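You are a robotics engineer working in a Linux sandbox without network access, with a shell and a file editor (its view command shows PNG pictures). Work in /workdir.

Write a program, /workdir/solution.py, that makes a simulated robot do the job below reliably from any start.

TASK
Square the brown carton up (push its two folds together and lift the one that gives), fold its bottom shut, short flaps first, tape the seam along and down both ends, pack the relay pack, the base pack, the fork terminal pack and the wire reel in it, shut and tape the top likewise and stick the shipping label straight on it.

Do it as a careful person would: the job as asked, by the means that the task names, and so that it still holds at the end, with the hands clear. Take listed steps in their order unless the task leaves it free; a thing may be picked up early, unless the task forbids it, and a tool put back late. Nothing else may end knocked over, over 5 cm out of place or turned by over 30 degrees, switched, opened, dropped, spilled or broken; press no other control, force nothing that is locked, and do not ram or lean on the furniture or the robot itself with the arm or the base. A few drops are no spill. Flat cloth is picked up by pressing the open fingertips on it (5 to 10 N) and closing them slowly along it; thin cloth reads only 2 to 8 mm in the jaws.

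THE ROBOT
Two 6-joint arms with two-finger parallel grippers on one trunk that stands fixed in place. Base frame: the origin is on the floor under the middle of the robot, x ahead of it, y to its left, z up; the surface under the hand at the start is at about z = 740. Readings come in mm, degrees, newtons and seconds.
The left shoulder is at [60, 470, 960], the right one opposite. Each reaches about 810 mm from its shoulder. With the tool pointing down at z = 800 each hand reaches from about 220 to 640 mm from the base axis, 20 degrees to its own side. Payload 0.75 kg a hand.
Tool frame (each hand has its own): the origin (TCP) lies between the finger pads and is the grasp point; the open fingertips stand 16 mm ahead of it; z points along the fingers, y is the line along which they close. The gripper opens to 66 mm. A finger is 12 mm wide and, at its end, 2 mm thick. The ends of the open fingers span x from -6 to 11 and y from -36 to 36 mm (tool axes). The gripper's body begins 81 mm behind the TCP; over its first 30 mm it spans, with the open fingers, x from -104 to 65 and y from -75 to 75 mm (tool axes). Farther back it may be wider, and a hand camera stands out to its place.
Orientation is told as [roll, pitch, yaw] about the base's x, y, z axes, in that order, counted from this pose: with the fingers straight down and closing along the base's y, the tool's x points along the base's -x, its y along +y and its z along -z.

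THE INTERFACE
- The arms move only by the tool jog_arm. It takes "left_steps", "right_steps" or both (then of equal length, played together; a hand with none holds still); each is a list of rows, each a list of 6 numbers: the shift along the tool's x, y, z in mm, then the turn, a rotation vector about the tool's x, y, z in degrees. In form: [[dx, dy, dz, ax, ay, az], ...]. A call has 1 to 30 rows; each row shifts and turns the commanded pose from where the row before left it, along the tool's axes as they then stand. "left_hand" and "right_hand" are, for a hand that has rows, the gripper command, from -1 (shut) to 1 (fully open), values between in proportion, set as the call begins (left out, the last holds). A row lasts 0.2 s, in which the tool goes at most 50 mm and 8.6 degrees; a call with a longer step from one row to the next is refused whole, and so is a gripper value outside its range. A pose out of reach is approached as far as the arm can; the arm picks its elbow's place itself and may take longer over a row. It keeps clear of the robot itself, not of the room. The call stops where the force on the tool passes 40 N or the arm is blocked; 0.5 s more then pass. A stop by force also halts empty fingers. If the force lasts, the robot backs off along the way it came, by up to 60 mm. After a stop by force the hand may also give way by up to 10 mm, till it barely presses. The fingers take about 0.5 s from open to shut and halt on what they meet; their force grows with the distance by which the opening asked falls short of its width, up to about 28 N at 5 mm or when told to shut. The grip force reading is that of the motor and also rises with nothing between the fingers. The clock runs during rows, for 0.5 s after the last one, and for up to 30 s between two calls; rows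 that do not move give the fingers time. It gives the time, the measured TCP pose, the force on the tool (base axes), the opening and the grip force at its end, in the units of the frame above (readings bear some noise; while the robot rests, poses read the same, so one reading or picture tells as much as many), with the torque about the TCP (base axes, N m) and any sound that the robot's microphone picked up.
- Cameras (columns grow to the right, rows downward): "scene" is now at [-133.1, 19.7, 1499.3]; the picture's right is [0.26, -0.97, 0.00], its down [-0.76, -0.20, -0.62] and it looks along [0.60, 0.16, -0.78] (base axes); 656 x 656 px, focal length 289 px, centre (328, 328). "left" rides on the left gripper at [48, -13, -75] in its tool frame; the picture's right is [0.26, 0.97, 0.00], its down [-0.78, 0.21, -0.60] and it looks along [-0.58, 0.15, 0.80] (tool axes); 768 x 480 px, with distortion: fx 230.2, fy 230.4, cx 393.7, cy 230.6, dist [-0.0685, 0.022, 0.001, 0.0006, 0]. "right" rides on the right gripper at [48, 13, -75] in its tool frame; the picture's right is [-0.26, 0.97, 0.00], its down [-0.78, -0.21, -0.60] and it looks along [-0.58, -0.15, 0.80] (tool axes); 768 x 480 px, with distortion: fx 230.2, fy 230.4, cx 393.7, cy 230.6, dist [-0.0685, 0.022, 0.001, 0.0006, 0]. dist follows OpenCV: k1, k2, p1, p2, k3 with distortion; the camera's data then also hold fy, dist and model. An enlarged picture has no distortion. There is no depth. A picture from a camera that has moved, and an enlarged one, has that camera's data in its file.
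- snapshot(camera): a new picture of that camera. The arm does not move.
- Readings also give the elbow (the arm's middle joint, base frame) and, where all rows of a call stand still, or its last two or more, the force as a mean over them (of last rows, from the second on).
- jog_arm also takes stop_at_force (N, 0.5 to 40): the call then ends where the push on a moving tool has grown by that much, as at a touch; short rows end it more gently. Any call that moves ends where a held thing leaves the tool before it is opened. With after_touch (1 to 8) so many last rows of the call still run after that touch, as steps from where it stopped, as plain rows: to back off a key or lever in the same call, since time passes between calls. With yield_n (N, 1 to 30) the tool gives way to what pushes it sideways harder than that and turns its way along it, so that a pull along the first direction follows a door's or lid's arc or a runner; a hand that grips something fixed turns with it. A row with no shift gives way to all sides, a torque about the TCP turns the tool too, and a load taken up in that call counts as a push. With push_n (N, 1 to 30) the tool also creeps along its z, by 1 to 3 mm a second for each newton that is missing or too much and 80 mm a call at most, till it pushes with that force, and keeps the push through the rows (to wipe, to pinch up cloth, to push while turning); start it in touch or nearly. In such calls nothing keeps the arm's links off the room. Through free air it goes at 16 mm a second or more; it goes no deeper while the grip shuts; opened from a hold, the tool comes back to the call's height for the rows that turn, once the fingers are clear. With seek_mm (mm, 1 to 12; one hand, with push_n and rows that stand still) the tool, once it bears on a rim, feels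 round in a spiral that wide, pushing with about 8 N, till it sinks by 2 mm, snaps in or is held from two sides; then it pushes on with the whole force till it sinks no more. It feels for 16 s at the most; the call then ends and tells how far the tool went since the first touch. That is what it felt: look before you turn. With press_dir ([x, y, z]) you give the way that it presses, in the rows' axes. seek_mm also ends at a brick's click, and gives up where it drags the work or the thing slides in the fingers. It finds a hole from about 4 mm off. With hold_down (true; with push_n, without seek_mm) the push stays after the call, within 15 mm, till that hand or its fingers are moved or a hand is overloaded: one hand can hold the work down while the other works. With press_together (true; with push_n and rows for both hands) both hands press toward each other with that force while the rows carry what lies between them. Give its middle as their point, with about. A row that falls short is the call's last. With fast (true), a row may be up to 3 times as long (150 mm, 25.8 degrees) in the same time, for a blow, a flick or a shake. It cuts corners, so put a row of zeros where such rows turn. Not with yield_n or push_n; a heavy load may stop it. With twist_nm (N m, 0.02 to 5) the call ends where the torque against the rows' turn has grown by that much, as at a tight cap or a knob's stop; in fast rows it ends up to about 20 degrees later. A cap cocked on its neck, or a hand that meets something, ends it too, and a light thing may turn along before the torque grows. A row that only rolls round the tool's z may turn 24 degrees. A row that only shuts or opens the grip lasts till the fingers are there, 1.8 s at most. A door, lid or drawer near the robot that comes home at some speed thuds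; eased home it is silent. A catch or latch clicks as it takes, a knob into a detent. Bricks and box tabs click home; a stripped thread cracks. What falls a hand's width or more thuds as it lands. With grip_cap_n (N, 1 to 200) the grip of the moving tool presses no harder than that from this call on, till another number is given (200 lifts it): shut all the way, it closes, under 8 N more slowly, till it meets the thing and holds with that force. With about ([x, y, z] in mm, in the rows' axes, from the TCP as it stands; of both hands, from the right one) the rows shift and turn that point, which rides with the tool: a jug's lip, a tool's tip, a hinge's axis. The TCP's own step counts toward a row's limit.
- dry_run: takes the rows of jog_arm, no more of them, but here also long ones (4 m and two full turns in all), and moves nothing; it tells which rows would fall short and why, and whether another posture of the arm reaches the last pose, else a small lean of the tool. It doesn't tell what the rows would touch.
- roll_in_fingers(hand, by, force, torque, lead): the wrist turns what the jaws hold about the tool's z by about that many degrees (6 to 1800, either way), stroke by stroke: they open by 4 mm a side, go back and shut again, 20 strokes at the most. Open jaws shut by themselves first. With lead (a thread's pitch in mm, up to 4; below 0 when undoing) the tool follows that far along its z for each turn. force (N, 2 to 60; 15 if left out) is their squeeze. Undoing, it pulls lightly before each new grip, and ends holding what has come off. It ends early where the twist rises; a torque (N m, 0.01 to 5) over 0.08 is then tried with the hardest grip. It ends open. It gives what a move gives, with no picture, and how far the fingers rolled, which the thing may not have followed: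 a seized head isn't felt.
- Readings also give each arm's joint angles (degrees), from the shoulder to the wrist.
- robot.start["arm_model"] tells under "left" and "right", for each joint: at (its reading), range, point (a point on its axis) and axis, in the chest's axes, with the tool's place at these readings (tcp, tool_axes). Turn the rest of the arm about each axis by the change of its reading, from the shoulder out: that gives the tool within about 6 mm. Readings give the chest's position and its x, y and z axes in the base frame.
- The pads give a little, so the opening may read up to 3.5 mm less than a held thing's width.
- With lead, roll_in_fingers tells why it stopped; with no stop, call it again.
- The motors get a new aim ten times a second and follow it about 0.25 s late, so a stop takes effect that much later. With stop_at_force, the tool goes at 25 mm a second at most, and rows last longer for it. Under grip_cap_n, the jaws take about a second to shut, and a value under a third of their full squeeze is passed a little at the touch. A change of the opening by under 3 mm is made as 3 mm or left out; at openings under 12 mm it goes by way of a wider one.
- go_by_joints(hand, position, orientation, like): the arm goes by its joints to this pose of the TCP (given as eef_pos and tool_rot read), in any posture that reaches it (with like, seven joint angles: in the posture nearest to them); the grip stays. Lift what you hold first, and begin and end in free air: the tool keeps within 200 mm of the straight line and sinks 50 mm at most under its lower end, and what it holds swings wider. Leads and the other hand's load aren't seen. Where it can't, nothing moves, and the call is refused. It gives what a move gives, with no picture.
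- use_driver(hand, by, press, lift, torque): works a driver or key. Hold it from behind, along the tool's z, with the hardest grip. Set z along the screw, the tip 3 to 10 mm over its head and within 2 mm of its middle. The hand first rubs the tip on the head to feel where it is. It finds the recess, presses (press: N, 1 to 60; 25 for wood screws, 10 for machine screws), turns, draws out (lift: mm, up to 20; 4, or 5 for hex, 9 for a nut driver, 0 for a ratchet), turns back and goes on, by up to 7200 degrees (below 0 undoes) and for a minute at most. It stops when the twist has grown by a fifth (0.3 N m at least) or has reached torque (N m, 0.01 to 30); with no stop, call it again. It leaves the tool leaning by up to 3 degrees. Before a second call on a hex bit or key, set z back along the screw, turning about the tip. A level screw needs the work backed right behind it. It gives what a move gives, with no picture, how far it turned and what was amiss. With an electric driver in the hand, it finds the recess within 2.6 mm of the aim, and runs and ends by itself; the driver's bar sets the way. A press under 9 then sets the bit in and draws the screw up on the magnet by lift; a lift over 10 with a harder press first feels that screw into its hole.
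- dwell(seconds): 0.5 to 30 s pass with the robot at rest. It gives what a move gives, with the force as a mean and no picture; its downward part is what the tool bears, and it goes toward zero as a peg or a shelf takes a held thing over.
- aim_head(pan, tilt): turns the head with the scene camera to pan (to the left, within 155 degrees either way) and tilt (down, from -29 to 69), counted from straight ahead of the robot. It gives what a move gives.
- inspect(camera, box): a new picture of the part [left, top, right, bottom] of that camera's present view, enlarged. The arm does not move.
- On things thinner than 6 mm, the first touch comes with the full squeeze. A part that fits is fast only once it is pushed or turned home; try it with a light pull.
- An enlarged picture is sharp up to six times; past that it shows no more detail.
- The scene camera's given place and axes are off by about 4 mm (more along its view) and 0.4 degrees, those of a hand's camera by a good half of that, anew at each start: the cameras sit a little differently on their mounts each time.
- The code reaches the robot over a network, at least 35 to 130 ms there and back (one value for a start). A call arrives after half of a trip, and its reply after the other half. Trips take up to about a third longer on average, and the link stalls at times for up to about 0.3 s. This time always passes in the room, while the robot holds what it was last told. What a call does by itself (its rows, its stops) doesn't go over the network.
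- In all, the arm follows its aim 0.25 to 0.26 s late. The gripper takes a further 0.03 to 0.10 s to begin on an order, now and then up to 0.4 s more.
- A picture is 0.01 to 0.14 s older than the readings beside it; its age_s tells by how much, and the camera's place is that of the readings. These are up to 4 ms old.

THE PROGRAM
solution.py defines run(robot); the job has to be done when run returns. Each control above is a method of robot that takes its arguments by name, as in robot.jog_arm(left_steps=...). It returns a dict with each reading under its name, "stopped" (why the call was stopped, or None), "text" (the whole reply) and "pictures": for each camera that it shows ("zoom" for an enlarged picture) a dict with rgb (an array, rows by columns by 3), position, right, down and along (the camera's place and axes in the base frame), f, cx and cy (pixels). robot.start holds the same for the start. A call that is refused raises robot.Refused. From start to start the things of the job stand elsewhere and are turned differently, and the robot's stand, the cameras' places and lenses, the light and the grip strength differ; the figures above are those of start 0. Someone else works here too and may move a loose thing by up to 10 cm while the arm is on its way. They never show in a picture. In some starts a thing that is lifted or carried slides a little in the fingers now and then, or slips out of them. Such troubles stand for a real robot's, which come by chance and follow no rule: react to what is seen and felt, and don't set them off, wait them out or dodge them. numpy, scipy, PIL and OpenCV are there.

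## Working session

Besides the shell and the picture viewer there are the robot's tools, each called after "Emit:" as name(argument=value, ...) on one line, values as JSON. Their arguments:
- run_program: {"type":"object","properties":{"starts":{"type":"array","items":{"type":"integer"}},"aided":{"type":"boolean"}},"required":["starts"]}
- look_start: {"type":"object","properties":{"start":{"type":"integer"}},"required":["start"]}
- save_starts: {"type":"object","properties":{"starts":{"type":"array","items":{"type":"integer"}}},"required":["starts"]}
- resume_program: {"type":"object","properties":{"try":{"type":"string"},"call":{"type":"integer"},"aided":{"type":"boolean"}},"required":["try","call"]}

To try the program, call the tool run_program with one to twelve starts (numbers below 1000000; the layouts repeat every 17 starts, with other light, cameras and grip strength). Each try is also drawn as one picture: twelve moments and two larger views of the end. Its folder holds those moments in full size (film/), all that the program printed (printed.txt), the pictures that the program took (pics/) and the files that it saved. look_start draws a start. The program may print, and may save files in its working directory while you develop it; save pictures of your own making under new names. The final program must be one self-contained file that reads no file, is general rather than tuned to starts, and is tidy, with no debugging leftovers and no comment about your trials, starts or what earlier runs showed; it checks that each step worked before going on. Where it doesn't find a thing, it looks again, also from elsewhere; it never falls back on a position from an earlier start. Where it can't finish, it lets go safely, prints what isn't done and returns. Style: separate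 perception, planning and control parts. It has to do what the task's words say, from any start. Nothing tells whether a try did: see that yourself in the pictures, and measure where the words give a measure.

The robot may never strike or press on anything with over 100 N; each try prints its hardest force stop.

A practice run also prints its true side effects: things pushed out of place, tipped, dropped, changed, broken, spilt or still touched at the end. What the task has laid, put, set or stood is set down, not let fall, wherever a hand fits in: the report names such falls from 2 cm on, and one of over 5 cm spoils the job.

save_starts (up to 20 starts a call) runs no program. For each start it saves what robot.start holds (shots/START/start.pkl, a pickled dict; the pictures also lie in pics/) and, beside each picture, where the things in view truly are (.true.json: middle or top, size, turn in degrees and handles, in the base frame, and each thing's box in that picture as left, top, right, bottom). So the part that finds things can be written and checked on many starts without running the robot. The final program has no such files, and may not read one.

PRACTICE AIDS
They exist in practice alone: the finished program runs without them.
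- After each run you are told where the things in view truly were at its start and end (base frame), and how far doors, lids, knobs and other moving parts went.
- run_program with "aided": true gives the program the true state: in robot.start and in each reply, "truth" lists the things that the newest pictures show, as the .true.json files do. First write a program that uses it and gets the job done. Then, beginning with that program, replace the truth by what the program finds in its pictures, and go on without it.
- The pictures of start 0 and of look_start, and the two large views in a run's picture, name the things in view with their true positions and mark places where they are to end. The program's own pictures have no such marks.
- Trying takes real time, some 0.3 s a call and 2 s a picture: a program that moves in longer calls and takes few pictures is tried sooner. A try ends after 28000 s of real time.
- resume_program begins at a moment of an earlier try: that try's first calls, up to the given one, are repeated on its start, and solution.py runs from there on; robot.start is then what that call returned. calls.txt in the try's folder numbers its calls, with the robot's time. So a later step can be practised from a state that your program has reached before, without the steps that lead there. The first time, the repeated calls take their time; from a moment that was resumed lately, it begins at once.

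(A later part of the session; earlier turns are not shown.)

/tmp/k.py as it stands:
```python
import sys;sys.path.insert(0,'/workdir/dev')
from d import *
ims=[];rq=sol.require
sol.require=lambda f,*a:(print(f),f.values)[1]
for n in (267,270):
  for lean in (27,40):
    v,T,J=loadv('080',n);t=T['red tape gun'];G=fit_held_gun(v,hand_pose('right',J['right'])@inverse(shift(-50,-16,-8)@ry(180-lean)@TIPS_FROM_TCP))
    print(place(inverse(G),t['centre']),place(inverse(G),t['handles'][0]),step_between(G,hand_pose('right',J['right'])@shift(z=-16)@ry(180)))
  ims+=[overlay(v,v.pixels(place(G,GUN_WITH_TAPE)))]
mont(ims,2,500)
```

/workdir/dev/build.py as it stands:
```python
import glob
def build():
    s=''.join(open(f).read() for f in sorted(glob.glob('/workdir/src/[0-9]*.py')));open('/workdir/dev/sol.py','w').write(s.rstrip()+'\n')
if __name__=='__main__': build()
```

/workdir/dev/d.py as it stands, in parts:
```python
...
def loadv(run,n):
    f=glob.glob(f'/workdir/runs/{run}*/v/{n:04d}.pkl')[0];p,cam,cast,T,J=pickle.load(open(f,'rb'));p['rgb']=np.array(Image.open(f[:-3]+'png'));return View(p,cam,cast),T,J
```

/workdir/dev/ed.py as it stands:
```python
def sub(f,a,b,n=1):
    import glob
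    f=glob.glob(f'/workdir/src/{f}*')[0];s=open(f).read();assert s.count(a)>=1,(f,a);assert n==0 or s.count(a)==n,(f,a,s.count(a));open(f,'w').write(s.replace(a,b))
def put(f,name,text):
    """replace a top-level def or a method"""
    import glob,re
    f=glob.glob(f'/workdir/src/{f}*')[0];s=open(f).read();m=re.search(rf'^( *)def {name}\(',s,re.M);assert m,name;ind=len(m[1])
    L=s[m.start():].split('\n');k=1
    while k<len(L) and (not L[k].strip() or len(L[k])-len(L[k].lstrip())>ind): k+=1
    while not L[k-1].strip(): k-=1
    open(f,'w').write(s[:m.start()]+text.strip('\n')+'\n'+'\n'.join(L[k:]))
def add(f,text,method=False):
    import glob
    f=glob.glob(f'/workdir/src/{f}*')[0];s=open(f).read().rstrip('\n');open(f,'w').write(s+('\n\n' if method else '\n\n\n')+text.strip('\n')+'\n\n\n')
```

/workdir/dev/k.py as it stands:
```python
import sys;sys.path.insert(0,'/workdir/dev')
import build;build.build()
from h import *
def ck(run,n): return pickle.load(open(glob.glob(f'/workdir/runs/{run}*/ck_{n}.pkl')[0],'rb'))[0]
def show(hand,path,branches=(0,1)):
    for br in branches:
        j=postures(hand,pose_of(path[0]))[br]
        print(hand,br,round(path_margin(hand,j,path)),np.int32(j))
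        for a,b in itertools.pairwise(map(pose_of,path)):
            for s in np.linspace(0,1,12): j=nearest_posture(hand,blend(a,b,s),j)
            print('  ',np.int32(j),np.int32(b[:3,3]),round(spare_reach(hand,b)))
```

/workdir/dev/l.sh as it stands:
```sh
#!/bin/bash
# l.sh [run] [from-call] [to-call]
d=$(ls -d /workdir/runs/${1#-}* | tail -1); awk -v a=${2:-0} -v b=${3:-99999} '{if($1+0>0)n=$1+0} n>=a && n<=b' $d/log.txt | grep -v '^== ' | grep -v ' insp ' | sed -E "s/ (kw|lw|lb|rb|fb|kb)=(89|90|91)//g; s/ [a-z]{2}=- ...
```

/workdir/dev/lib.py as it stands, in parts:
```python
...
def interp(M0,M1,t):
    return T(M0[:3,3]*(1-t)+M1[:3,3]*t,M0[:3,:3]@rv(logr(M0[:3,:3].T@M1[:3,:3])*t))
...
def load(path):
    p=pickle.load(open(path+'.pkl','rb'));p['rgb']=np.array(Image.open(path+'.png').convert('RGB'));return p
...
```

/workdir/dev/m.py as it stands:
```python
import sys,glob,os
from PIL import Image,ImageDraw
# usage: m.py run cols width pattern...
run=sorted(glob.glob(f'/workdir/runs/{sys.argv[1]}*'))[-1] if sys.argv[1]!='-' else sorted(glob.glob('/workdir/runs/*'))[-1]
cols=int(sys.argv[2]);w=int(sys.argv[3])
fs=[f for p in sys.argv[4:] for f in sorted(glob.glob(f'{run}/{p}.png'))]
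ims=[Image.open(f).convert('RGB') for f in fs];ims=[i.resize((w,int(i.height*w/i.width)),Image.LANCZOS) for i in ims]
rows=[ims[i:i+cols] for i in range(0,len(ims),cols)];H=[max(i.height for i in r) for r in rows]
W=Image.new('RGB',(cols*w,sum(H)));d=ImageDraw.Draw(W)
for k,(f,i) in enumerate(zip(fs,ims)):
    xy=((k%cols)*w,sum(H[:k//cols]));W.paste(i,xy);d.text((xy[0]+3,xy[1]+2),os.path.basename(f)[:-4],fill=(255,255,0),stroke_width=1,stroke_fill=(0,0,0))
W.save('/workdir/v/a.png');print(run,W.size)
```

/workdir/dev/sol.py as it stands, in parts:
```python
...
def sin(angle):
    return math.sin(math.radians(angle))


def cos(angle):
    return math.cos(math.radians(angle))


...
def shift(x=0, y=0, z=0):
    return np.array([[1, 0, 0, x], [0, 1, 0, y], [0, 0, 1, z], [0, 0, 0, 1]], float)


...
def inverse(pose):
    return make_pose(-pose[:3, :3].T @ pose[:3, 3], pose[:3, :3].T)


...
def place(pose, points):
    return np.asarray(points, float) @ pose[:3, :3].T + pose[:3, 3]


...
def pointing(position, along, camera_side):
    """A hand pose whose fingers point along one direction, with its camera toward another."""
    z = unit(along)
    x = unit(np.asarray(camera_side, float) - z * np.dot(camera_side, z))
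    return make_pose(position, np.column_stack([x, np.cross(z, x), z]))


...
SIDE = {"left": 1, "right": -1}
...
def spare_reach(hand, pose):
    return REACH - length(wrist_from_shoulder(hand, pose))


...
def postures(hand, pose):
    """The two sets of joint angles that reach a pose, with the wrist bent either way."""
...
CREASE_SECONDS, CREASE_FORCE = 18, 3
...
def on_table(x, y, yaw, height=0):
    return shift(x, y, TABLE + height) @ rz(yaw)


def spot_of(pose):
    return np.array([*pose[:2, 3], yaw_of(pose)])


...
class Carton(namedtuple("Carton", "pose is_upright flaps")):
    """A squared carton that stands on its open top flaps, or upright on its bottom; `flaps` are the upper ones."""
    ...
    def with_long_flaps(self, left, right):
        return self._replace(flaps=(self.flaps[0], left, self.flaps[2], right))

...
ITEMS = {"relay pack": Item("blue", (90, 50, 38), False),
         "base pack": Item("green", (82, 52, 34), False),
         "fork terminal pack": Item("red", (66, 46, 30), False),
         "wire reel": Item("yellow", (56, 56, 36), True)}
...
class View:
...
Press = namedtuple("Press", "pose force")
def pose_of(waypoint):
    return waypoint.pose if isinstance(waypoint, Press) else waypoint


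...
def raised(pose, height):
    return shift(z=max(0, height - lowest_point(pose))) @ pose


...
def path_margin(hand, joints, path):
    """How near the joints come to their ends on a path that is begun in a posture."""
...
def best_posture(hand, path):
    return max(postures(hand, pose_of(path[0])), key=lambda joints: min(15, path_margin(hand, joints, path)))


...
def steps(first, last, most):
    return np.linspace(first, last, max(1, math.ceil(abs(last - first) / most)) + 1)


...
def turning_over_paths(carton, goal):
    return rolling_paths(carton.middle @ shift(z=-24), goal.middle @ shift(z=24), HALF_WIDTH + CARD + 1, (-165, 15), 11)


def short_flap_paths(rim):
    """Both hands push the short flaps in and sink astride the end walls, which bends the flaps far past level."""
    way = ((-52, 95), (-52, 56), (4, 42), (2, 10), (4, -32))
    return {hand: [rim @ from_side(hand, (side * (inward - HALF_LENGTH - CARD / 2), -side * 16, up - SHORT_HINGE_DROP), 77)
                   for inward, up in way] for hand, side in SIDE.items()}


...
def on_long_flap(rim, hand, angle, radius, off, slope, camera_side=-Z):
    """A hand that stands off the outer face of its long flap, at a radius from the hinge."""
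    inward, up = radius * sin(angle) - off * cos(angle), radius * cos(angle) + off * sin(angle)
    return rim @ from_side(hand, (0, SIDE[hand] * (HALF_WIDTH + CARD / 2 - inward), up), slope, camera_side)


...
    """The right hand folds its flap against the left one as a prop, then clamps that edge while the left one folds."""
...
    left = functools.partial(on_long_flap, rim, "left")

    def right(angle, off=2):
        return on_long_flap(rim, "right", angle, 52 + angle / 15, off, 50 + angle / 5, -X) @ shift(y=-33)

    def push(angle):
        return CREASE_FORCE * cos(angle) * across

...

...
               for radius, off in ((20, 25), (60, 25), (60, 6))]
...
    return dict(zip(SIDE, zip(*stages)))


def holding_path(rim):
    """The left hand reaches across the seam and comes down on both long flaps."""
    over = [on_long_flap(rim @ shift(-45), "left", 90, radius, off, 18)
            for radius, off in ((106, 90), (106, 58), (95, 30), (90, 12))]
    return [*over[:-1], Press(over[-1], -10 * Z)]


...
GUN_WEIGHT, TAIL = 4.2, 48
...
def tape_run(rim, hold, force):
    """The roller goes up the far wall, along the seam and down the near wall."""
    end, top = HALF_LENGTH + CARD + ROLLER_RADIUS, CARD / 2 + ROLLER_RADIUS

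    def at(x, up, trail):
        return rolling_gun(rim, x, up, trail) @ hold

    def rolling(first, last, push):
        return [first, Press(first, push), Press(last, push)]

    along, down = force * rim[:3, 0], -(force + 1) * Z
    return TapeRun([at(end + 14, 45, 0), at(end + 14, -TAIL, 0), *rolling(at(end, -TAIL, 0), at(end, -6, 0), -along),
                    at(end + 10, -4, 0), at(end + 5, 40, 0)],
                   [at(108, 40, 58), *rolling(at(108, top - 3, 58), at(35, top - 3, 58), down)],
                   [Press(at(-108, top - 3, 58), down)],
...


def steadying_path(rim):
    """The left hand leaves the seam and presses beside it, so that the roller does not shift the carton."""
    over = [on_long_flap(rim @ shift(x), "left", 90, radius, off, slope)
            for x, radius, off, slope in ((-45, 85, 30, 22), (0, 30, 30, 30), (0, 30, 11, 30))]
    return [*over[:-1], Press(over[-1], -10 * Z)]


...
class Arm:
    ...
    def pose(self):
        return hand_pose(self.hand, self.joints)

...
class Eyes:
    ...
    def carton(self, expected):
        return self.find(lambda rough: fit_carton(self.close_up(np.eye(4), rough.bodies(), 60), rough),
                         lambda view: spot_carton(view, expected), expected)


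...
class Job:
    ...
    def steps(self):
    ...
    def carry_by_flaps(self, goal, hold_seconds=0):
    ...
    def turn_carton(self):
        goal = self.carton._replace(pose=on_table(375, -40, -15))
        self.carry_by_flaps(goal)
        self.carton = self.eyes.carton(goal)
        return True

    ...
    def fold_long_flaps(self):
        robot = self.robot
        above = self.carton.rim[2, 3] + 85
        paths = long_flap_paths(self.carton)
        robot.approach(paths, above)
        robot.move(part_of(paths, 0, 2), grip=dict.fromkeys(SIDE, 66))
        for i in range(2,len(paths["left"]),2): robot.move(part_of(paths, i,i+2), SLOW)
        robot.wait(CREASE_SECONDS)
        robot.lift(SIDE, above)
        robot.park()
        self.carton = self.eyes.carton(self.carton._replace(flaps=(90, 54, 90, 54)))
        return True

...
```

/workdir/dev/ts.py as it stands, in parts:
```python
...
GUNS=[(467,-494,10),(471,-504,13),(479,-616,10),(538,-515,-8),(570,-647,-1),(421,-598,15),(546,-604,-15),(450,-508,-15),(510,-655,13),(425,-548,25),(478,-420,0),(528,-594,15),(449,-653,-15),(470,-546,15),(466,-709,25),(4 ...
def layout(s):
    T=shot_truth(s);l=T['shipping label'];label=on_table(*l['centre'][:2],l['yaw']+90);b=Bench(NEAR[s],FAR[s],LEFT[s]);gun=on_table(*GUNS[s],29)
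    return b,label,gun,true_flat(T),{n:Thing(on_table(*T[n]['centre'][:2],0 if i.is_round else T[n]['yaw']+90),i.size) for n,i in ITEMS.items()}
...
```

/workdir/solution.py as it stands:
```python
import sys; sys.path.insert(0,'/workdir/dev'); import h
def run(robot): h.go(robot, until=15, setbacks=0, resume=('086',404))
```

```bash
cd /workdir/dev; python3 - <<'E'
from ed import *
put('44','long_flap_paths','''
def long_flap_paths(carton):
    """The right hand folds its flap against the left one as a prop, then clamps that edge while the left one folds."""
    rim, across = carton.rim, carton.rim[:3, 1]
    left_start, right_start = np.minimum(carton.long_flaps, 0)
    left = functools.partial(on_long_flap, rim, "left")

    def right(angle, off=2):
        return on_long_flap(rim, "right", angle, 52 + angle / 15, off, 50 + angle / 5, -X) @ shift(y=-33)

    def push(angle):
        return CREASE_FORCE * cos(angle) * across

    def weight(angle):
        return -CREASE_FORCE * max(0, sin(angle)) * Z

    stages = [(left(left_start / 2, 95, 60 - left_start / 2, 25), right(right_start, 30) @ shift(z=-90)),
              (left(left_start / 2, 30, 30 - left_start / 2, 25), right(right_start, 20)),
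              (left(left_start, 20, 5, 25), right(right_start, 4))]
    stages += [(Press(left(np.interp(angle, (right_start, 20), (left_start, 0)), 20, 4, 25), -push(angle)),
                Press(right(angle), push(angle) + weight(angle))) for angle in steps(right_start, 90, 15)]
    stages += [(left(left_start / 2, radius, off, 25), Press(right(90), -8 * Z))
               for radius, off in ((20, 25), (60, 25), (60, 6))]
    stages += [(Press(left(angle, 60 - angle / 15, 4 + angle / 15, 25 + angle / 7), weight(angle) - push(angle)),
                Press(right(90), push(angle) - 8 * Z)) for angle in steps(0, 90, 15)]
    return dict(zip(SIDE, zip(*stages)))
''')
sub('60','long_flap_paths(self.carton.rim)','long_flap_paths(self.carton)')
sub('60','''        self.carry_by_flaps(goal.with_long_flaps(15, 15), CREASE_SECONDS)
        self.carton = self.eyes.carton(goal.with_long_flaps(-5, -5))''','''        self.carry_by_flaps(goal)
        self.carton = self.eyes.carton(goal)''')
sub('46','''[at(-end - 8, 22, 70), at(-end - 8, -6, 70), *rolling(at(-end, -8, 70), at(-end, -TAIL, 70), along),
                    at(-end - 14, 10 - TAIL, 70), at(-end - 10, 50, 65)])''','''[at(-end - 8, 22, 68), at(-end - 8, -6, 68), *rolling(at(-end, -8, 68), at(-end, 8 - TAIL, 68), along),
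                    at(-end - 14, 18 - TAIL, 68), at(-end - 10, 50, 65)])''')
E
python3 build.py; cd ..; sed -i "s/('085',317)/('086',404)/; s/until=12/until=15/" solution.py; cd dev; cat > t2.py <<'E'
from ts import *
S=pickle.load(open('staged.pkl','rb'))
for s in range(17):
    b,label,gun,flat,items=layout(s)
    print(s,tuple(b),'label',np.int32(spot_of(label)),'gun',GUNS[s],*[f'{n[:2]}{np.int32(spot_of(t.pose))}' for n,t in S[s].items()])
E
python3 t2.py
```

```text
0 (218, 656, 464) label [569 158 -10] gun (467, -494, 10) re[410 426 180] ba[352 351 164] fo[266 414 180] wi[266 318   0]
1 (216, 677, 412) label [531 107 -13] gun (471, -504, 13) re[534 318 180] ba[348 318 180] fo[438 314 180] wi[264 318   0]
2 (266, 716, 324) label [580  10   0] gun (479, -616, 10) re[578 286 180] ba[476 282 180] fo[314 286   0] wi[392 282   0]
3 (260, 625, 424) label [600 140  20] gun (538, -515, -8) re[458 386 180] ba[392 318 180] fo[530 314 180] wi[308 318   0]
4 (264, 695, 322) label [587  10  -1] gun (570, -647, -1) re[576 284 180] ba[396 280 180] fo[486 284 180] wi[312 280   0]
5 (220, 686, 382) label [545  12 -21] gun (421, -598, 15) re[532 316 180] ba[430 316   0] fo[268 316   0] wi[346 320   0]
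6 (264, 680, 368) label [596  54   6] gun (546, -604, -15) re[510 318 180] ba[324 318   0] fo[414 314 180] wi[588 254   0]
7 (228, 705, 430) label [563  89   8] gun (450, -508, -15) re[420 316   0] ba[288 316   0] fo[492 380 180] wi[354 384   0]
8 (270, 724, 280) label [606 -61  -2] gun (510, -655, 13) re[504 242 180] ba[402 238   0] fo[594 242 180] wi[318 238   0]
9 (218, 651, 418) label [556 141   2] gun (425, -548, 25) re[350 380   0] ba[278 316 180] fo[422 316 180] wi[500 320   0]
10 (266, 708, 482) label [575 216  -6] gun (478, -420, 0) re[410 416 180] ba[326 316 180] fo[314 412 180] wi[490 353   0]
11 (224, 652, 384) label [509 136  14] gun (528, -594, 15) re[386 318 180] ba[284 318   0] fo[482 314 180] wi[560 318   0]
12 (216, 615, 314) label [527  74   1] gun (449, -653, -15) re[534 276 180] ba[348 272 180] fo[438 276 180] wi[264 272   0]
13 (262, 713, 378) label [580  60   0] gun (470, -546, 15) re[322 316 180] ba[580 316 180] fo[418 316 180] wi[496 320   0]
14 (216, 665, 266) label [573 -49  -5] gun (466, -709, 25) re[534 228 180] ba[276 224 180] fo[438 228   0] wi[360 224   0]
15 (220, 675, 368) label [530  60   0] gun (422, -566, 15) re[454 318 180] ba[352 318 180] fo[550 314 180] wi[268 318   0]
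16 (218, 704, 378) label [514  19   1] gun (417, -542, 18) re[452 316 180] ba[278 316   0] fo[548 316 180] wi[362 320   0]
```

Emit:
resume_program(try="086_start10", call=404, aided=true)

```text
start 10: the program ran to its end; ended at 993 s after 22 calls; force stops 0; side effects: spares carton left top is still touched; spares carton right top is still touched; picture: runs/087_start10/film.png
truly, at the start (base frame, mm): brown carton middle [475.0, -16.0, 742.0], turned -96.0 degrees; relay pack middle [403.0, 147.0, 759.0], turned -83.0 degrees; brown carton inside top [430.0, -11.0, 818.0], turned -96.0 degrees; base pack middle [348.0, 294.0, 757.0], turned -166.0 degrees; fork terminal pack middle [436.0, 254.0, 755.0], turned -13.0 degrees; wire reel middle [490.0, 353.0, 758.0], turned 61.0 degrees; shipping label middle [575.0, 216.0, 815.0], turned -96.0 degrees; brown carton front bottom flap middle [386.0, -6.0, 742.0], turned to 0.0 degrees (shut 90.0, open 0.0); brown carton left bottom flap middle [394.0, 28.0, 748.0], turned to 0.0 degrees (shut 90.0, open 0.0); brown carton back bottom flap middle [371.0, -156.0, 751.0], turned to 0.0 degrees (shut 90.0, open 0.0); brown carton left wall middle [479.0, 19.0, 748.0], turned to 2.0 degrees (shut 90.0, open 0.0); brown carton back wall middle [459.0, -165.0, 751.0], turned to 178.0 degrees (shut 90.0, open 0.0); label feeder middle [601.0, 214.0, 777.0], turned -96.0 degrees; brown carton left top flap middle [563.0, 10.0, 748.0], turned to 0.0 degrees (shut 90.0, open 0.0); brown carton front top flap middle [563.0, -25.0, 742.0], turned to 0.0 degrees (shut 90.0, open 0.0); brown carton back top flap middle [547.0, -174.0, 751.0], turned to 0.0 degrees (shut 90.0, open 0.0)
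truly, at the end (base frame, mm): brown carton middle [350.0, -115.0, 792.0], turned 165.0 degrees; relay pack middle [405.0, -55.0, 766.0], turned 160.0 degrees; brown carton inside top [370.0, -40.0, 748.0], turned 165.0 degrees; base pack middle [340.0, -29.0, 764.0], turned 162.0 degrees; fork terminal pack middle [381.0, -10.0, 797.0], turned 166.0 degrees; wire reel middle [346.0, -67.0, 800.0], turned -47.0 degrees; shipping label middle [575.0, 216.0, 815.0], turned -96.0 degrees; brown carton left top flap middle [449.0, -62.0, 816.0], turned to 127.7 degrees (shut 90.0, open 0.0); brown carton right top flap middle [298.0, -21.0, 831.0], turned to 101.8 degrees (shut 90.0, open 0.0); brown carton left wall middle [478.0, -69.0, 792.0], turned to 89.7 degrees (shut 90.0, open 0.0); brown carton right wall middle [262.0, -11.0, 792.0], turned to 89.7 degrees (shut 90.0, open 0.0); brown carton left bottom flap middle [441.0, -59.0, 745.0], turned to 89.7 degrees (shut 90.0, open 0.0); brown carton right bottom flap middle [299.0, -21.0, 745.0], turned to 89.7 degrees (shut 90.0, open 0.0); brown carton back wall middle [389.0, 34.0, 792.0], turned to 90.3 degrees (shut 90.0, open 0.0); brown carton front top flap middle [344.0, -137.0, 873.0], turned to -38.0 degrees (shut 90.0, open 0.0); brown carton back bottom flap middle [380.0, -3.0, 742.0], turned to 90.0 degrees (shut 90.0, open 0.0)
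truly, parts that move: brown carton front bottom flap turns from 90 (shut) to 0 (open) degrees: 0 at the start, 0 to 90.3 on the way, 90.1 at the end; brown carton left bottom flap turns from 90 (shut) to 0 (open) degrees: 0 at the start, 0 to 90 on the way, 89.7 at the end; brown carton back bottom flap turns from 90 (shut) to 0 (open) degrees: 0 at the start, 0 to 90 on the way, 90 at the end; brown carton left wall turns from 90 (shut) to 0 (open) degrees: 2 at the start, 2 to 89.8 on the way, 89.7 at the end; brown carton back wall turns from 90 (shut) to 0 (open) degrees: 178 at the start, 90.2 to 178 on the way, 90.3 at the end; brown carton left top flap turns from 90 (shut) to 0 (open) degrees: 0 at the start, 0 to 134.6 on the way, 127.7 at the end; brown carton front top flap turns from 90 (shut) to 0 (open) degrees: 0 at the start, -66.7 to 0.9 on the way, -38 at the end; brown carton back top flap turns from 90 (shut) to 0 (open) degrees: 0 at the start, -68.5 to 1.1 on the way, -37.8 at the end
setback 426 a hand fell short of its way fold_short_flaps:1698 grip:1417 follow:1341
GAVE UP folding the short top flaps 
12:404, 13:419, end 426 70s
```

```bash
cd /workdir; dev/l.sh - | head -90; python3 dev/m.py - 4 400 'v/*'
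```

```text
405 t926 jog_ carry_by_flaps:1708  l[337 510 361] o64 r[ 336 -509  361] o55 C[378 -82 792] y-178 t90
408 t930 jog_ carry_by_flaps:1710  l[383 136 181] o54 r[ 375 -142  180] o55 C[378 -82 792] y-178 t90 ft=-38 kt=-39
409 t933 jog_ carry_by_flaps:1711  l[381 103 136] o54 r[ 375 -107  137] o55 C[378 -82 792] y-178 t90 ft=-38 kt=-39
410 t937 jog_ carry_by_flaps:1712  l[381 101 138] o3 r[ 375 -108  137] o3 C[377 -81 793] y-178 t90 ft=-38 kt=-39
411 t942 jog_ carry_by_flaps:1713  l[407  59 139] o3 r[ 340 -138  137] o3 C[ 349 -111  793] y164 t90 ft=-38 kt=-38
412 t944 jog_ carry_by_flaps:1716  l[408  59 139] o55 r[ 341 -137  138] o55 C[ 349 -112  792] y164 t90 ft=-38 kt=-38
413 t946 jog_ carry_by_flaps:1717  l[417  90 181] o55 r[ 331 -172  179] o55 C[ 349 -112  792] y164 t90 ft=-38 kt=-38
414 t947 jog_ carry_by_flaps:1718  l[417  90 223] o55 r[ 332 -173  225] o55 C[ 349 -112  792] y164 t90 ft=-38 kt=-38
   fit carton [365.6 -40.4 -16.1  89.7   0.3 -37.4   0.  -39. ] 0.86 0.92
422 t961 jog_ fold_short_flaps:1694  l[206 -12 156] o60 r[527 -70 158] o60 C[ 349 -112  792] y164 t90 ft=-38 kt=-38
423 t966 jog_ fold_short_flaps:1695  l[260 -33  91] o59 r[474 -53  75] o60 C[ 349 -115  792] y165 t90 ft=-38 lt=131 rt=106
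424 t973 jog_ fold_short_flaps:1696  l[270 -35  91] o40 r[465 -48  74] o33 C[ 350 -114  793] y165 t90 ft=-38 lt=135 rt=106
425 t992 dwel fold_short_flaps:1697  C[ 350 -114  792] y165 t90 ft=-38 lt=135 rt=106
426 t993 jog_ fold_short_flaps:1698  l[269 -37  92] o60 r[470 -48  74] o60 C[ 350 -115  792] y165 t90 ft=-38 lt=128 rt=102 left hand out of reach, approached as far as the arm can: row 1 (ro
SETBACK a hand fell short of its way
/workdir/runs/087_start10 (1600, 400)
```

```bash
cd /workdir/dev; ./l.sh - 426 426 | cut -c1-400; grep -h "out of reach" ../runs/087*/log.txt | cut -c100-400; cat > t2.py <<'E'
from d import *
for run,n in (('086',402),('086',420),('087',419)):
    v,T,J=loadv(run,n)
    t=T['brown carton'];C=on_table(*t['centre'][:2],t['yaw']+180)@shift(0,76.5)
    print(run,n,spot_of(C),*[(k[:4],place(inverse(C),T[k]['centre']),T[k].get('tilt'),T[k]['n']) for k in ITEMS],sep='\n  ')
E
python3 t2.py; cd ..;  python3 dev/m.py - 3 520 'v/*' 'film/11*'
```

```text
426 t993 jog_ fold_short_flaps:1698  l[269 -37  92] o60 r[470 -48  74] o60 C[ 350 -115  792] y165 t90 ft=-38 lt=128 rt=102 left hand out of reach, approached as far as the arm can: row 1 (ro
SETBACK a hand fell short of its way
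90 ft=-38 kb=90 kw=90 lb=90 lt=128 lw=90 rb=90 rt=102 left hand out of reach, approached as far as the arm can: row 1 (row 1: the arm can't take that pose from this posture; short by 0.0 mm and 3.0 degrees)
086
  402
  [381.34   0.49  -1.  ]
  ('rela', array([30.77, -5.95, 26.  ]), 7, 402)
  ('base', array([-34.22,  -7.09,  25.  ]), 8, 402)
  ('fork', array([ 1.2 , 26.54, 57.  ]), 6, 402)
  ('wire', array([  2.3 , -36.45,  61.  ]), 5, 402)
086
  420
  [380.64 -36.24 -18.  ]
  ('rela', array([29.63, -5.89, 26.  ]), 7, 420)
  ('base', array([-34.26,  -6.67,  24.  ]), 8, 420)
  ('fork', array([ 1.1, 26.9, 57. ]), 6, 420)
  ('wire', array([  1.57, -36.03,  60.  ]), 5, 420)
087
  419
  [370.09 -38.46 -16.  ]
  ('rela', array([38.53, -4.07, 27.  ]), 7, 419)
  ('base', array([-31.39,   3.96,  24.  ]), 7, 419)
  ('fork', array([ 4.29, 31.88, 57.  ]), 7, 419)
  ('wire', array([-12.95, -31.32,  61.  ]), 1, 419)
/workdir/runs/087_start10 (1560, 520)
```

View /workdir/v/a.png

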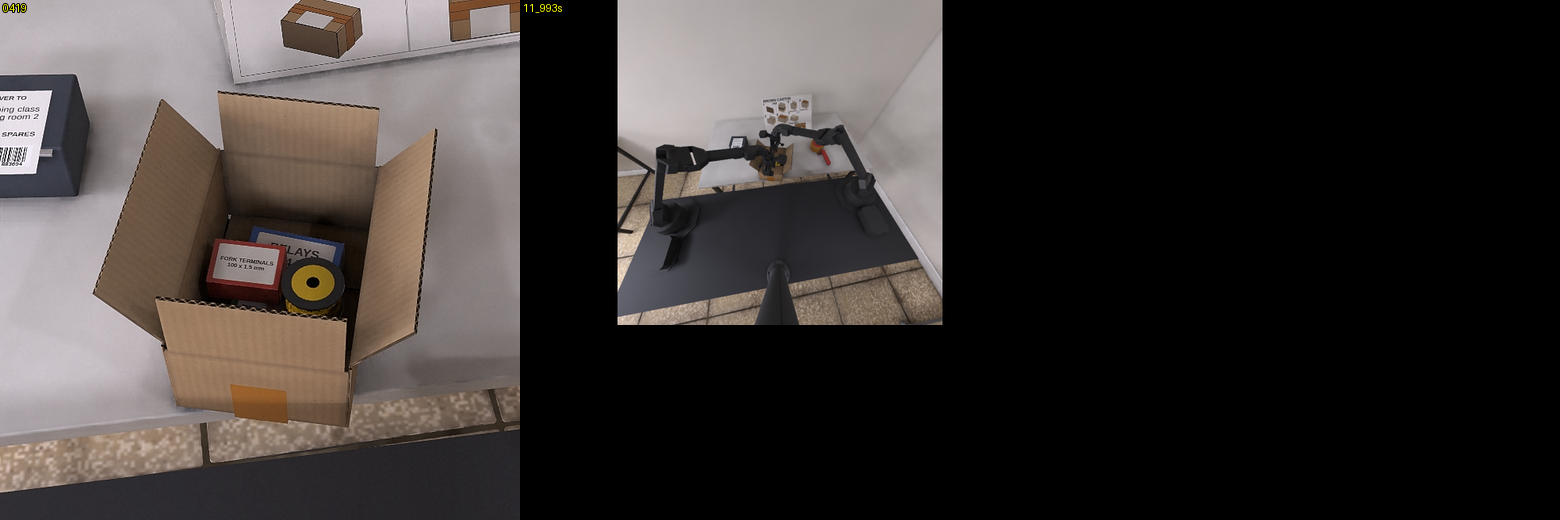

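```bash
cd /workdir/dev
cat > t1.py <<'E'
from k import *
def lay(top):
    return [top@pointing((57-math.sqrt(114**2-z*z),42,z),(cos(25),0,-sin(25)),-Y)@TIPS_FROM_TCP for z in (100,66,16)]
def margin(hand,path,br=None):
    try: 
        j=best_posture(hand,path) if br is None else postures(hand,pose_of(path[0]))[br]
        return min(spare_reach(hand,pose_of(p)) for p in path),path_margin(hand,j,path)
    except Setback: return -99,-99
def both(P,above=0): return np.min([margin(h,[raised(pose_of(p[0]),above),*p]) for h,p in P.items()],0)
def tape(C):
    r=tape_run(C.rim,GUN_HANGING,4);p=r.first_stretch+r.second_stretch+r.near_end
    q5=min(abs(postures('right',pose_of(w))[1][4]) for w in p)
    return *np.min([margin('right',r.far_end,0),margin('right',p,1),margin('left',holding_path(C.rim)+steadying_path(C.rim))],0),q5
def roll(C):
    c,r,g=turning_over_paths(C,Carton(on_table(C.pose[0,3],10,0),True,OPEN));return both({h:c[h]+r[h]+g[h] for h in SIDE})
ops={'shortB':(0,lambda C:both(short_flap_paths(C.rim))),'longB':(0,lambda C:both(long_flap_paths(C))),'tapeB':(0,tape),'roll':(0,roll),
'shortT':(1,lambda C:both(short_flap_paths(C.rim))),'longT':(1,lambda C:both(long_flap_paths(C.with_long_flaps(-38,-38)))),'tapeT':(1,tape)}
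ys=(20,-30,-80,-130)
for n,(up,f) in ops.items():
    print(n)
    for yaw in (0,-12,-24,-36):
        print(f'{yaw:4d}',' | '.join(' '.join('/'.join(f'{v:.0f}' for v in f(Carton(on_table(x,y,yaw),up,OPEN))) for y in ys) for x in (320,370)))
E
python3 t1.py
```

```text
shortB
   0 -87/37 -54/37 -24/37 -43/33 | -119/37 -88/37 -59/37 -53/37
 -12 -58/37 -27/37 3/35 -17/37 | -91/37 -61/37 -34/37 -32/35
 -24 -28/37 3/37 31/43 -4/37 | -61/37 -32/37 -5/37 -20/35
 -36 4/38 34/45 48/45 5/38 | -29/37 -1/37 24/41 -13/34
longB
   0 120/43 158/45 135/48 95/49 | 91/47 126/50 105/54 67/50
 -12 133/48 144/49 108/44 69/40 | 105/52 109/56 75/52 39/48
 -24 138/43 109/44 74/38 37/33 | 98/39 73/43 40/45 5/41
 -36 78/31 58/34 34/36 -1/31 | 32/25 14/28 -8/32 -33/34
tapeB
   0 -40/29/10 -15/32/8 7/36/6 26/19/6 | -75/36/3 -51/37/5 -31/11/8 -14/-142/11
 -12 2/38/26 26/38/24 47/36/22 63/33/18 | -33/37/20 -10/37/17 9/41/14 25/38/9
 -24 27/31/41 66/31/40 86/30/38 55/28/36 | 9/32/35 31/36/33 50/35/30 20/33/27
 -36 -51/15/55 -4/20/54 42/21/53 9/21/51 | -41/19/50 7/26/48 5/27/46 -27/27/43
roll
   0 250/24 246/23 213/21 177/18 | 210/27 206/27 177/22 144/18
 -12 219/17 194/14 165/11 132/9 | 175/22 153/20 126/18 95/17
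 -24 160/11 136/10 109/7 77/1 | 115/14 94/13 68/11 39/8
 -36 98/0 75/4 49/8 18/6 | 53/5 32/8 7/0 -20/-7
shortT
   0 -62/32 -28/37 4/40 -17/32 | -96/30 -63/34 -33/37 -29/31
 -12 -32/37 1/38 31/50 4/40 | -67/31 -35/37 -7/37 -12/32
 -24 -0/37 32/52 61/57 18/49 | -35/37 -5/37 23/49 0/37
 -36 33/53 64/58 72/58 27/52 | -2/37 28/52 51/54 8/43
longT
   0 138/22 177/24 146/27 104/31 | 107/29 144/31 114/34 76/39
 -12 151/31 155/28 118/26 78/25 | 122/38 119/37 84/35 47/35
 -24 152/16 119/18 83/14 45/12 | 111/31 82/26 48/22 13/21
 -36 83/2 67/1 45/-2 7/6 | 35/-2 20/-4 1/8 -26/11
tapeT
   0 -7/16/19 20/19/21 43/23/22 62/26/22 | -44/23/16 -19/27/19 2/32/21 21/26/25
 -12 37/24/29 63/29/29 85/35/29 97/32/27 | 0/31/23 24/36/24 45/39/23 61/36/23
 -24 44/31/42 91/32/41 98/31/41 63/29/39 | 45/37/36 68/36/35 61/35/34 28/33/32
 -36 -38/12/55 10/23/54 51/23/53 16/23/52 | -27/12/49 22/28/48 13/28/46 -20/15/45
```

```bash
cd /workdir; ls runs/057*/ runs/055*/; cat runs/057*/printed.txt | cut -c1-200 | head -40; cat runs/055*/printed.txt | cut -c1-200 | head -24
```

```text
runs/055_start10/:
a0.pkl
a0.png
a1.pkl
a1.png
a2.pkl
a2.png
a3.pkl
a3.png
calls.txt
film
film.png
h0.pkl
h0.png
h1.pkl
h1.png
h2.pkl
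h2.png
h3.pkl
h3.png
h4.pkl
h4.png
log.pkl
pics
printed.txt
solution.py

runs/057_start10/:
a0.pkl
a0.png
a1.pkl
a1.png
a2.pkl
a2.png
a3.pkl
a3.png
calls.txt
film
film.png
h0.pkl
h0.png
h1.pkl
h1.png
h2.pkl
h2.png
h3.pkl
h3.png
log.pkl
pics
printed.txt
solution.py
[array([  67.2,   21.5,   86.9,  -72.8,   41.8, -179.9]), array([ 67.2,  21.5,  86.9, 107.2, -41.8,   0.1])] [array([  69.1,   39.1,   98.9, -105.4,   43. , -135.4]), array([ 69.1,  39.1,  98.9,  74.6
#158 pre t358 l p[469.3 230.3 814. ] e[-7.2  2.8 -9. ] re[ 0.9  0.9 -0.2] F[-5.3  3.7  5.1] o40.5
[ 43.8  32.4 126.3  47.9 -48.2  71.6]
#159 in t360 l p[513.8 226.3 813.9] e[-6.5  3.4 -9.1] re[0.4 0.8 0.1] F[-6.3  3.7  4.7] o40.5
shut [ 42.5 318.7  75. ] -96.0 0 [814.0, 816.0] True 5.8 [-13.7 304.6  80.8]
#162 lift t370 l p[467.6 232.4 920.7] e[  1.    3.9 -14.3] re[0.8 0.8 0.7] F[ 6.8 -5.1 -5.9] o0.2
lift [-16.  303.1 146. ] -96.0 39 [852.0, 920.0] True 0.2 [-63.5 291.3 180.7]
above [ 19.2  43.7 252. ] -113.0 39 [958.0, 1025.0] True 0.2 [-31.2  43.5 282.9]
164
75 [ 22.   39.5 214. ] -113.0 39 [921.0, 987.0] True 0.2 [-28.3  40.4 245.6]
55 [ 22.6  40.8 202. ] -113.0 26 [918.0, 967.0] True 0.2 [-32.8  42.5 225.4]
35 [ 16.7  39.4 192. ] -113.0 14 [918.0, 946.0] True 0.2 [-41.6  41.  205.7]
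18 [ 15.7  39.  186. ] -113.0 2 [918.0, 935.0] True 0.2 [-43.2  41.4 194.1]
170
open [ 14.4  39.6 184. ] -113.0 5 [918.0, 930.0] True 8.5 [-43.4  41.4 193.9]
back [ -8.8  40.7 179. ] -112.0 1 [918.0, 920.0] True 8.5 [-83.2  41.7 193.4]
away [ -8.8  40.7 179. ] -112.0 1 [918.0, 920.0] True 8.5 [-121.   193.4  316. ]
177
{'name': 'shipping label', 'centre': [576.0, 217.0, 815.0], 'size': [76.0, 114.0, 0.0], 'yaw': -96.0, 'tilt': 0, 'foot_top_z': [814.0, 816.0], 'n': 156} {'name': 'label feeder', 'centre': [602.0, 215.
[array([  39. ,   36.4,  116.4, -134.4,   43.7,   68.9]), array([  39. ,   36.4,  116.4,   45.6,  -43.7, -111.1])]
[array([  39. ,   36.4,  116.4, -134.4,   43.7, -111.1]), array([ 39. ,  36.4, 116.4,  45.6, -43.7,  68.9])]
#159 pre t356 l p[469.4 230.5 814.4] e[-7.1  3.  -8.6] re[1.  1.1 0. ] F[-5.2  3.9  5.2] o40.5
#161 in t359 l p[514.1 225.9 814.7] e[-6.2  3.  -8.3] re[0.5 1.  0.2] F[-6.2  4.4  4.4] o40.5
163
shut [576.0, 217.0, 815.0] [76.0, 114.0, 0.0] -96.0 0 [815.0, 816.0] True 5.3
#166 lift t366 l p[505.5 229.3 843.8] e[ -0.9   5.  -16.2] re[0.8 1.1 0.6] F[ 5.5 -4.2 -7.1] o0.0
lift [563.0, 222.0, 829.0] [76.0, 114.0, 0.0] -96.0 12 [815.0, 842.0] True 0.0
#169 lift t371 l p[468.  232.5 921.9] e[  1.4   4.  -13.1] re[0.9 1.  0.6] F[ 6.6 -4.8 -5.7] o0.0
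lift [517.0, 227.0, 887.0] [76.0, 114.0, 0.0] -96.0 39 [853.0, 921.0] True 0.0
171
```

```bash
cd /workdir; grep -v "^import\|^from" runs/057*/solution.py | cut -c1-260 | head -40; python3 dev/m.py 057 4 400 'a?' 'h?'
```

```text
def run(robot):
    b=resumed(robot,'051',156)
    try:
        B=BF(b);t=b.truth['shipping label']
        L=T(t['centre'],rz(t['yaw']+90))
        def st(tag): t=b.truth['shipping label'];print(tag,ap(inv(B),t['centre']),t['yaw'],t['tilt'],t['foot_top_z'],t['n']==b.n,b.r['left_opening'],ap(inv(B),b.at('left')[:3,3]))
        def R(a,s=-1): return axes((cs(a)[0],0,-cs(a)[1]),x=(0,s,0))
        P=lambda x,z,a=25:B@T((x,38,178+z),R(a))
        print(ik('left',P(-30,120)),ik('left',P(-50,-70)))
        M=L@T((-110,0,70),R(25))
        b.play({'left':jpath('left',best_q('left',b.cmd['left'],b.q('left')),ik('left',T((0,0,80))@M)[1])},grip={'left':40})
        b.move(left=[M,L@T((-100,0,8),R(25))],v=10,tag='pre');print(b.q('left'))
        b.move(left=L@T((-56,0,8),R(25)),v=6,tag='in')
        b.move(grip={'left':0},wait=8,grip_cap_n=10);st('shut');b.pic('left','h0')
        b.move(left=[L@T((-70,0,45),R(25)),L@T((-110,0,120),R(25))],v=6,tag='lift');st('lift')
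        c=ap(B,(0,30,180))
        b.move(left=[T((-60,0,150))@b.cmd['left'],P(-30,120)],v=15);st('above');b.zoom(c,400,'a0');print(b.n)
        for i,(x,z) in enumerate(((-30,75),(-36,55),(-44,35),(-47,18))):
            b.move(left=P(x,z),v=4);st(z)
        b.zoom(c,400,'a1');b.pic('left','h1');print(b.n)
        b.move(grip={'left':8},wait=4);st('open');b.pic('left','h2')
        b.move(left=P(-85,35),v=4);st('back');b.zoom(c,400,'a2');b.pic('left','h3')
        b.move(left=[P(-110,100),T((50,150,0))@P(-110,150)],v=10);st('away');b.zoom(c,400,'a3');print(b.n)
    finally: b.save()
/workdir/runs/057_start10 (1600, 650)
```

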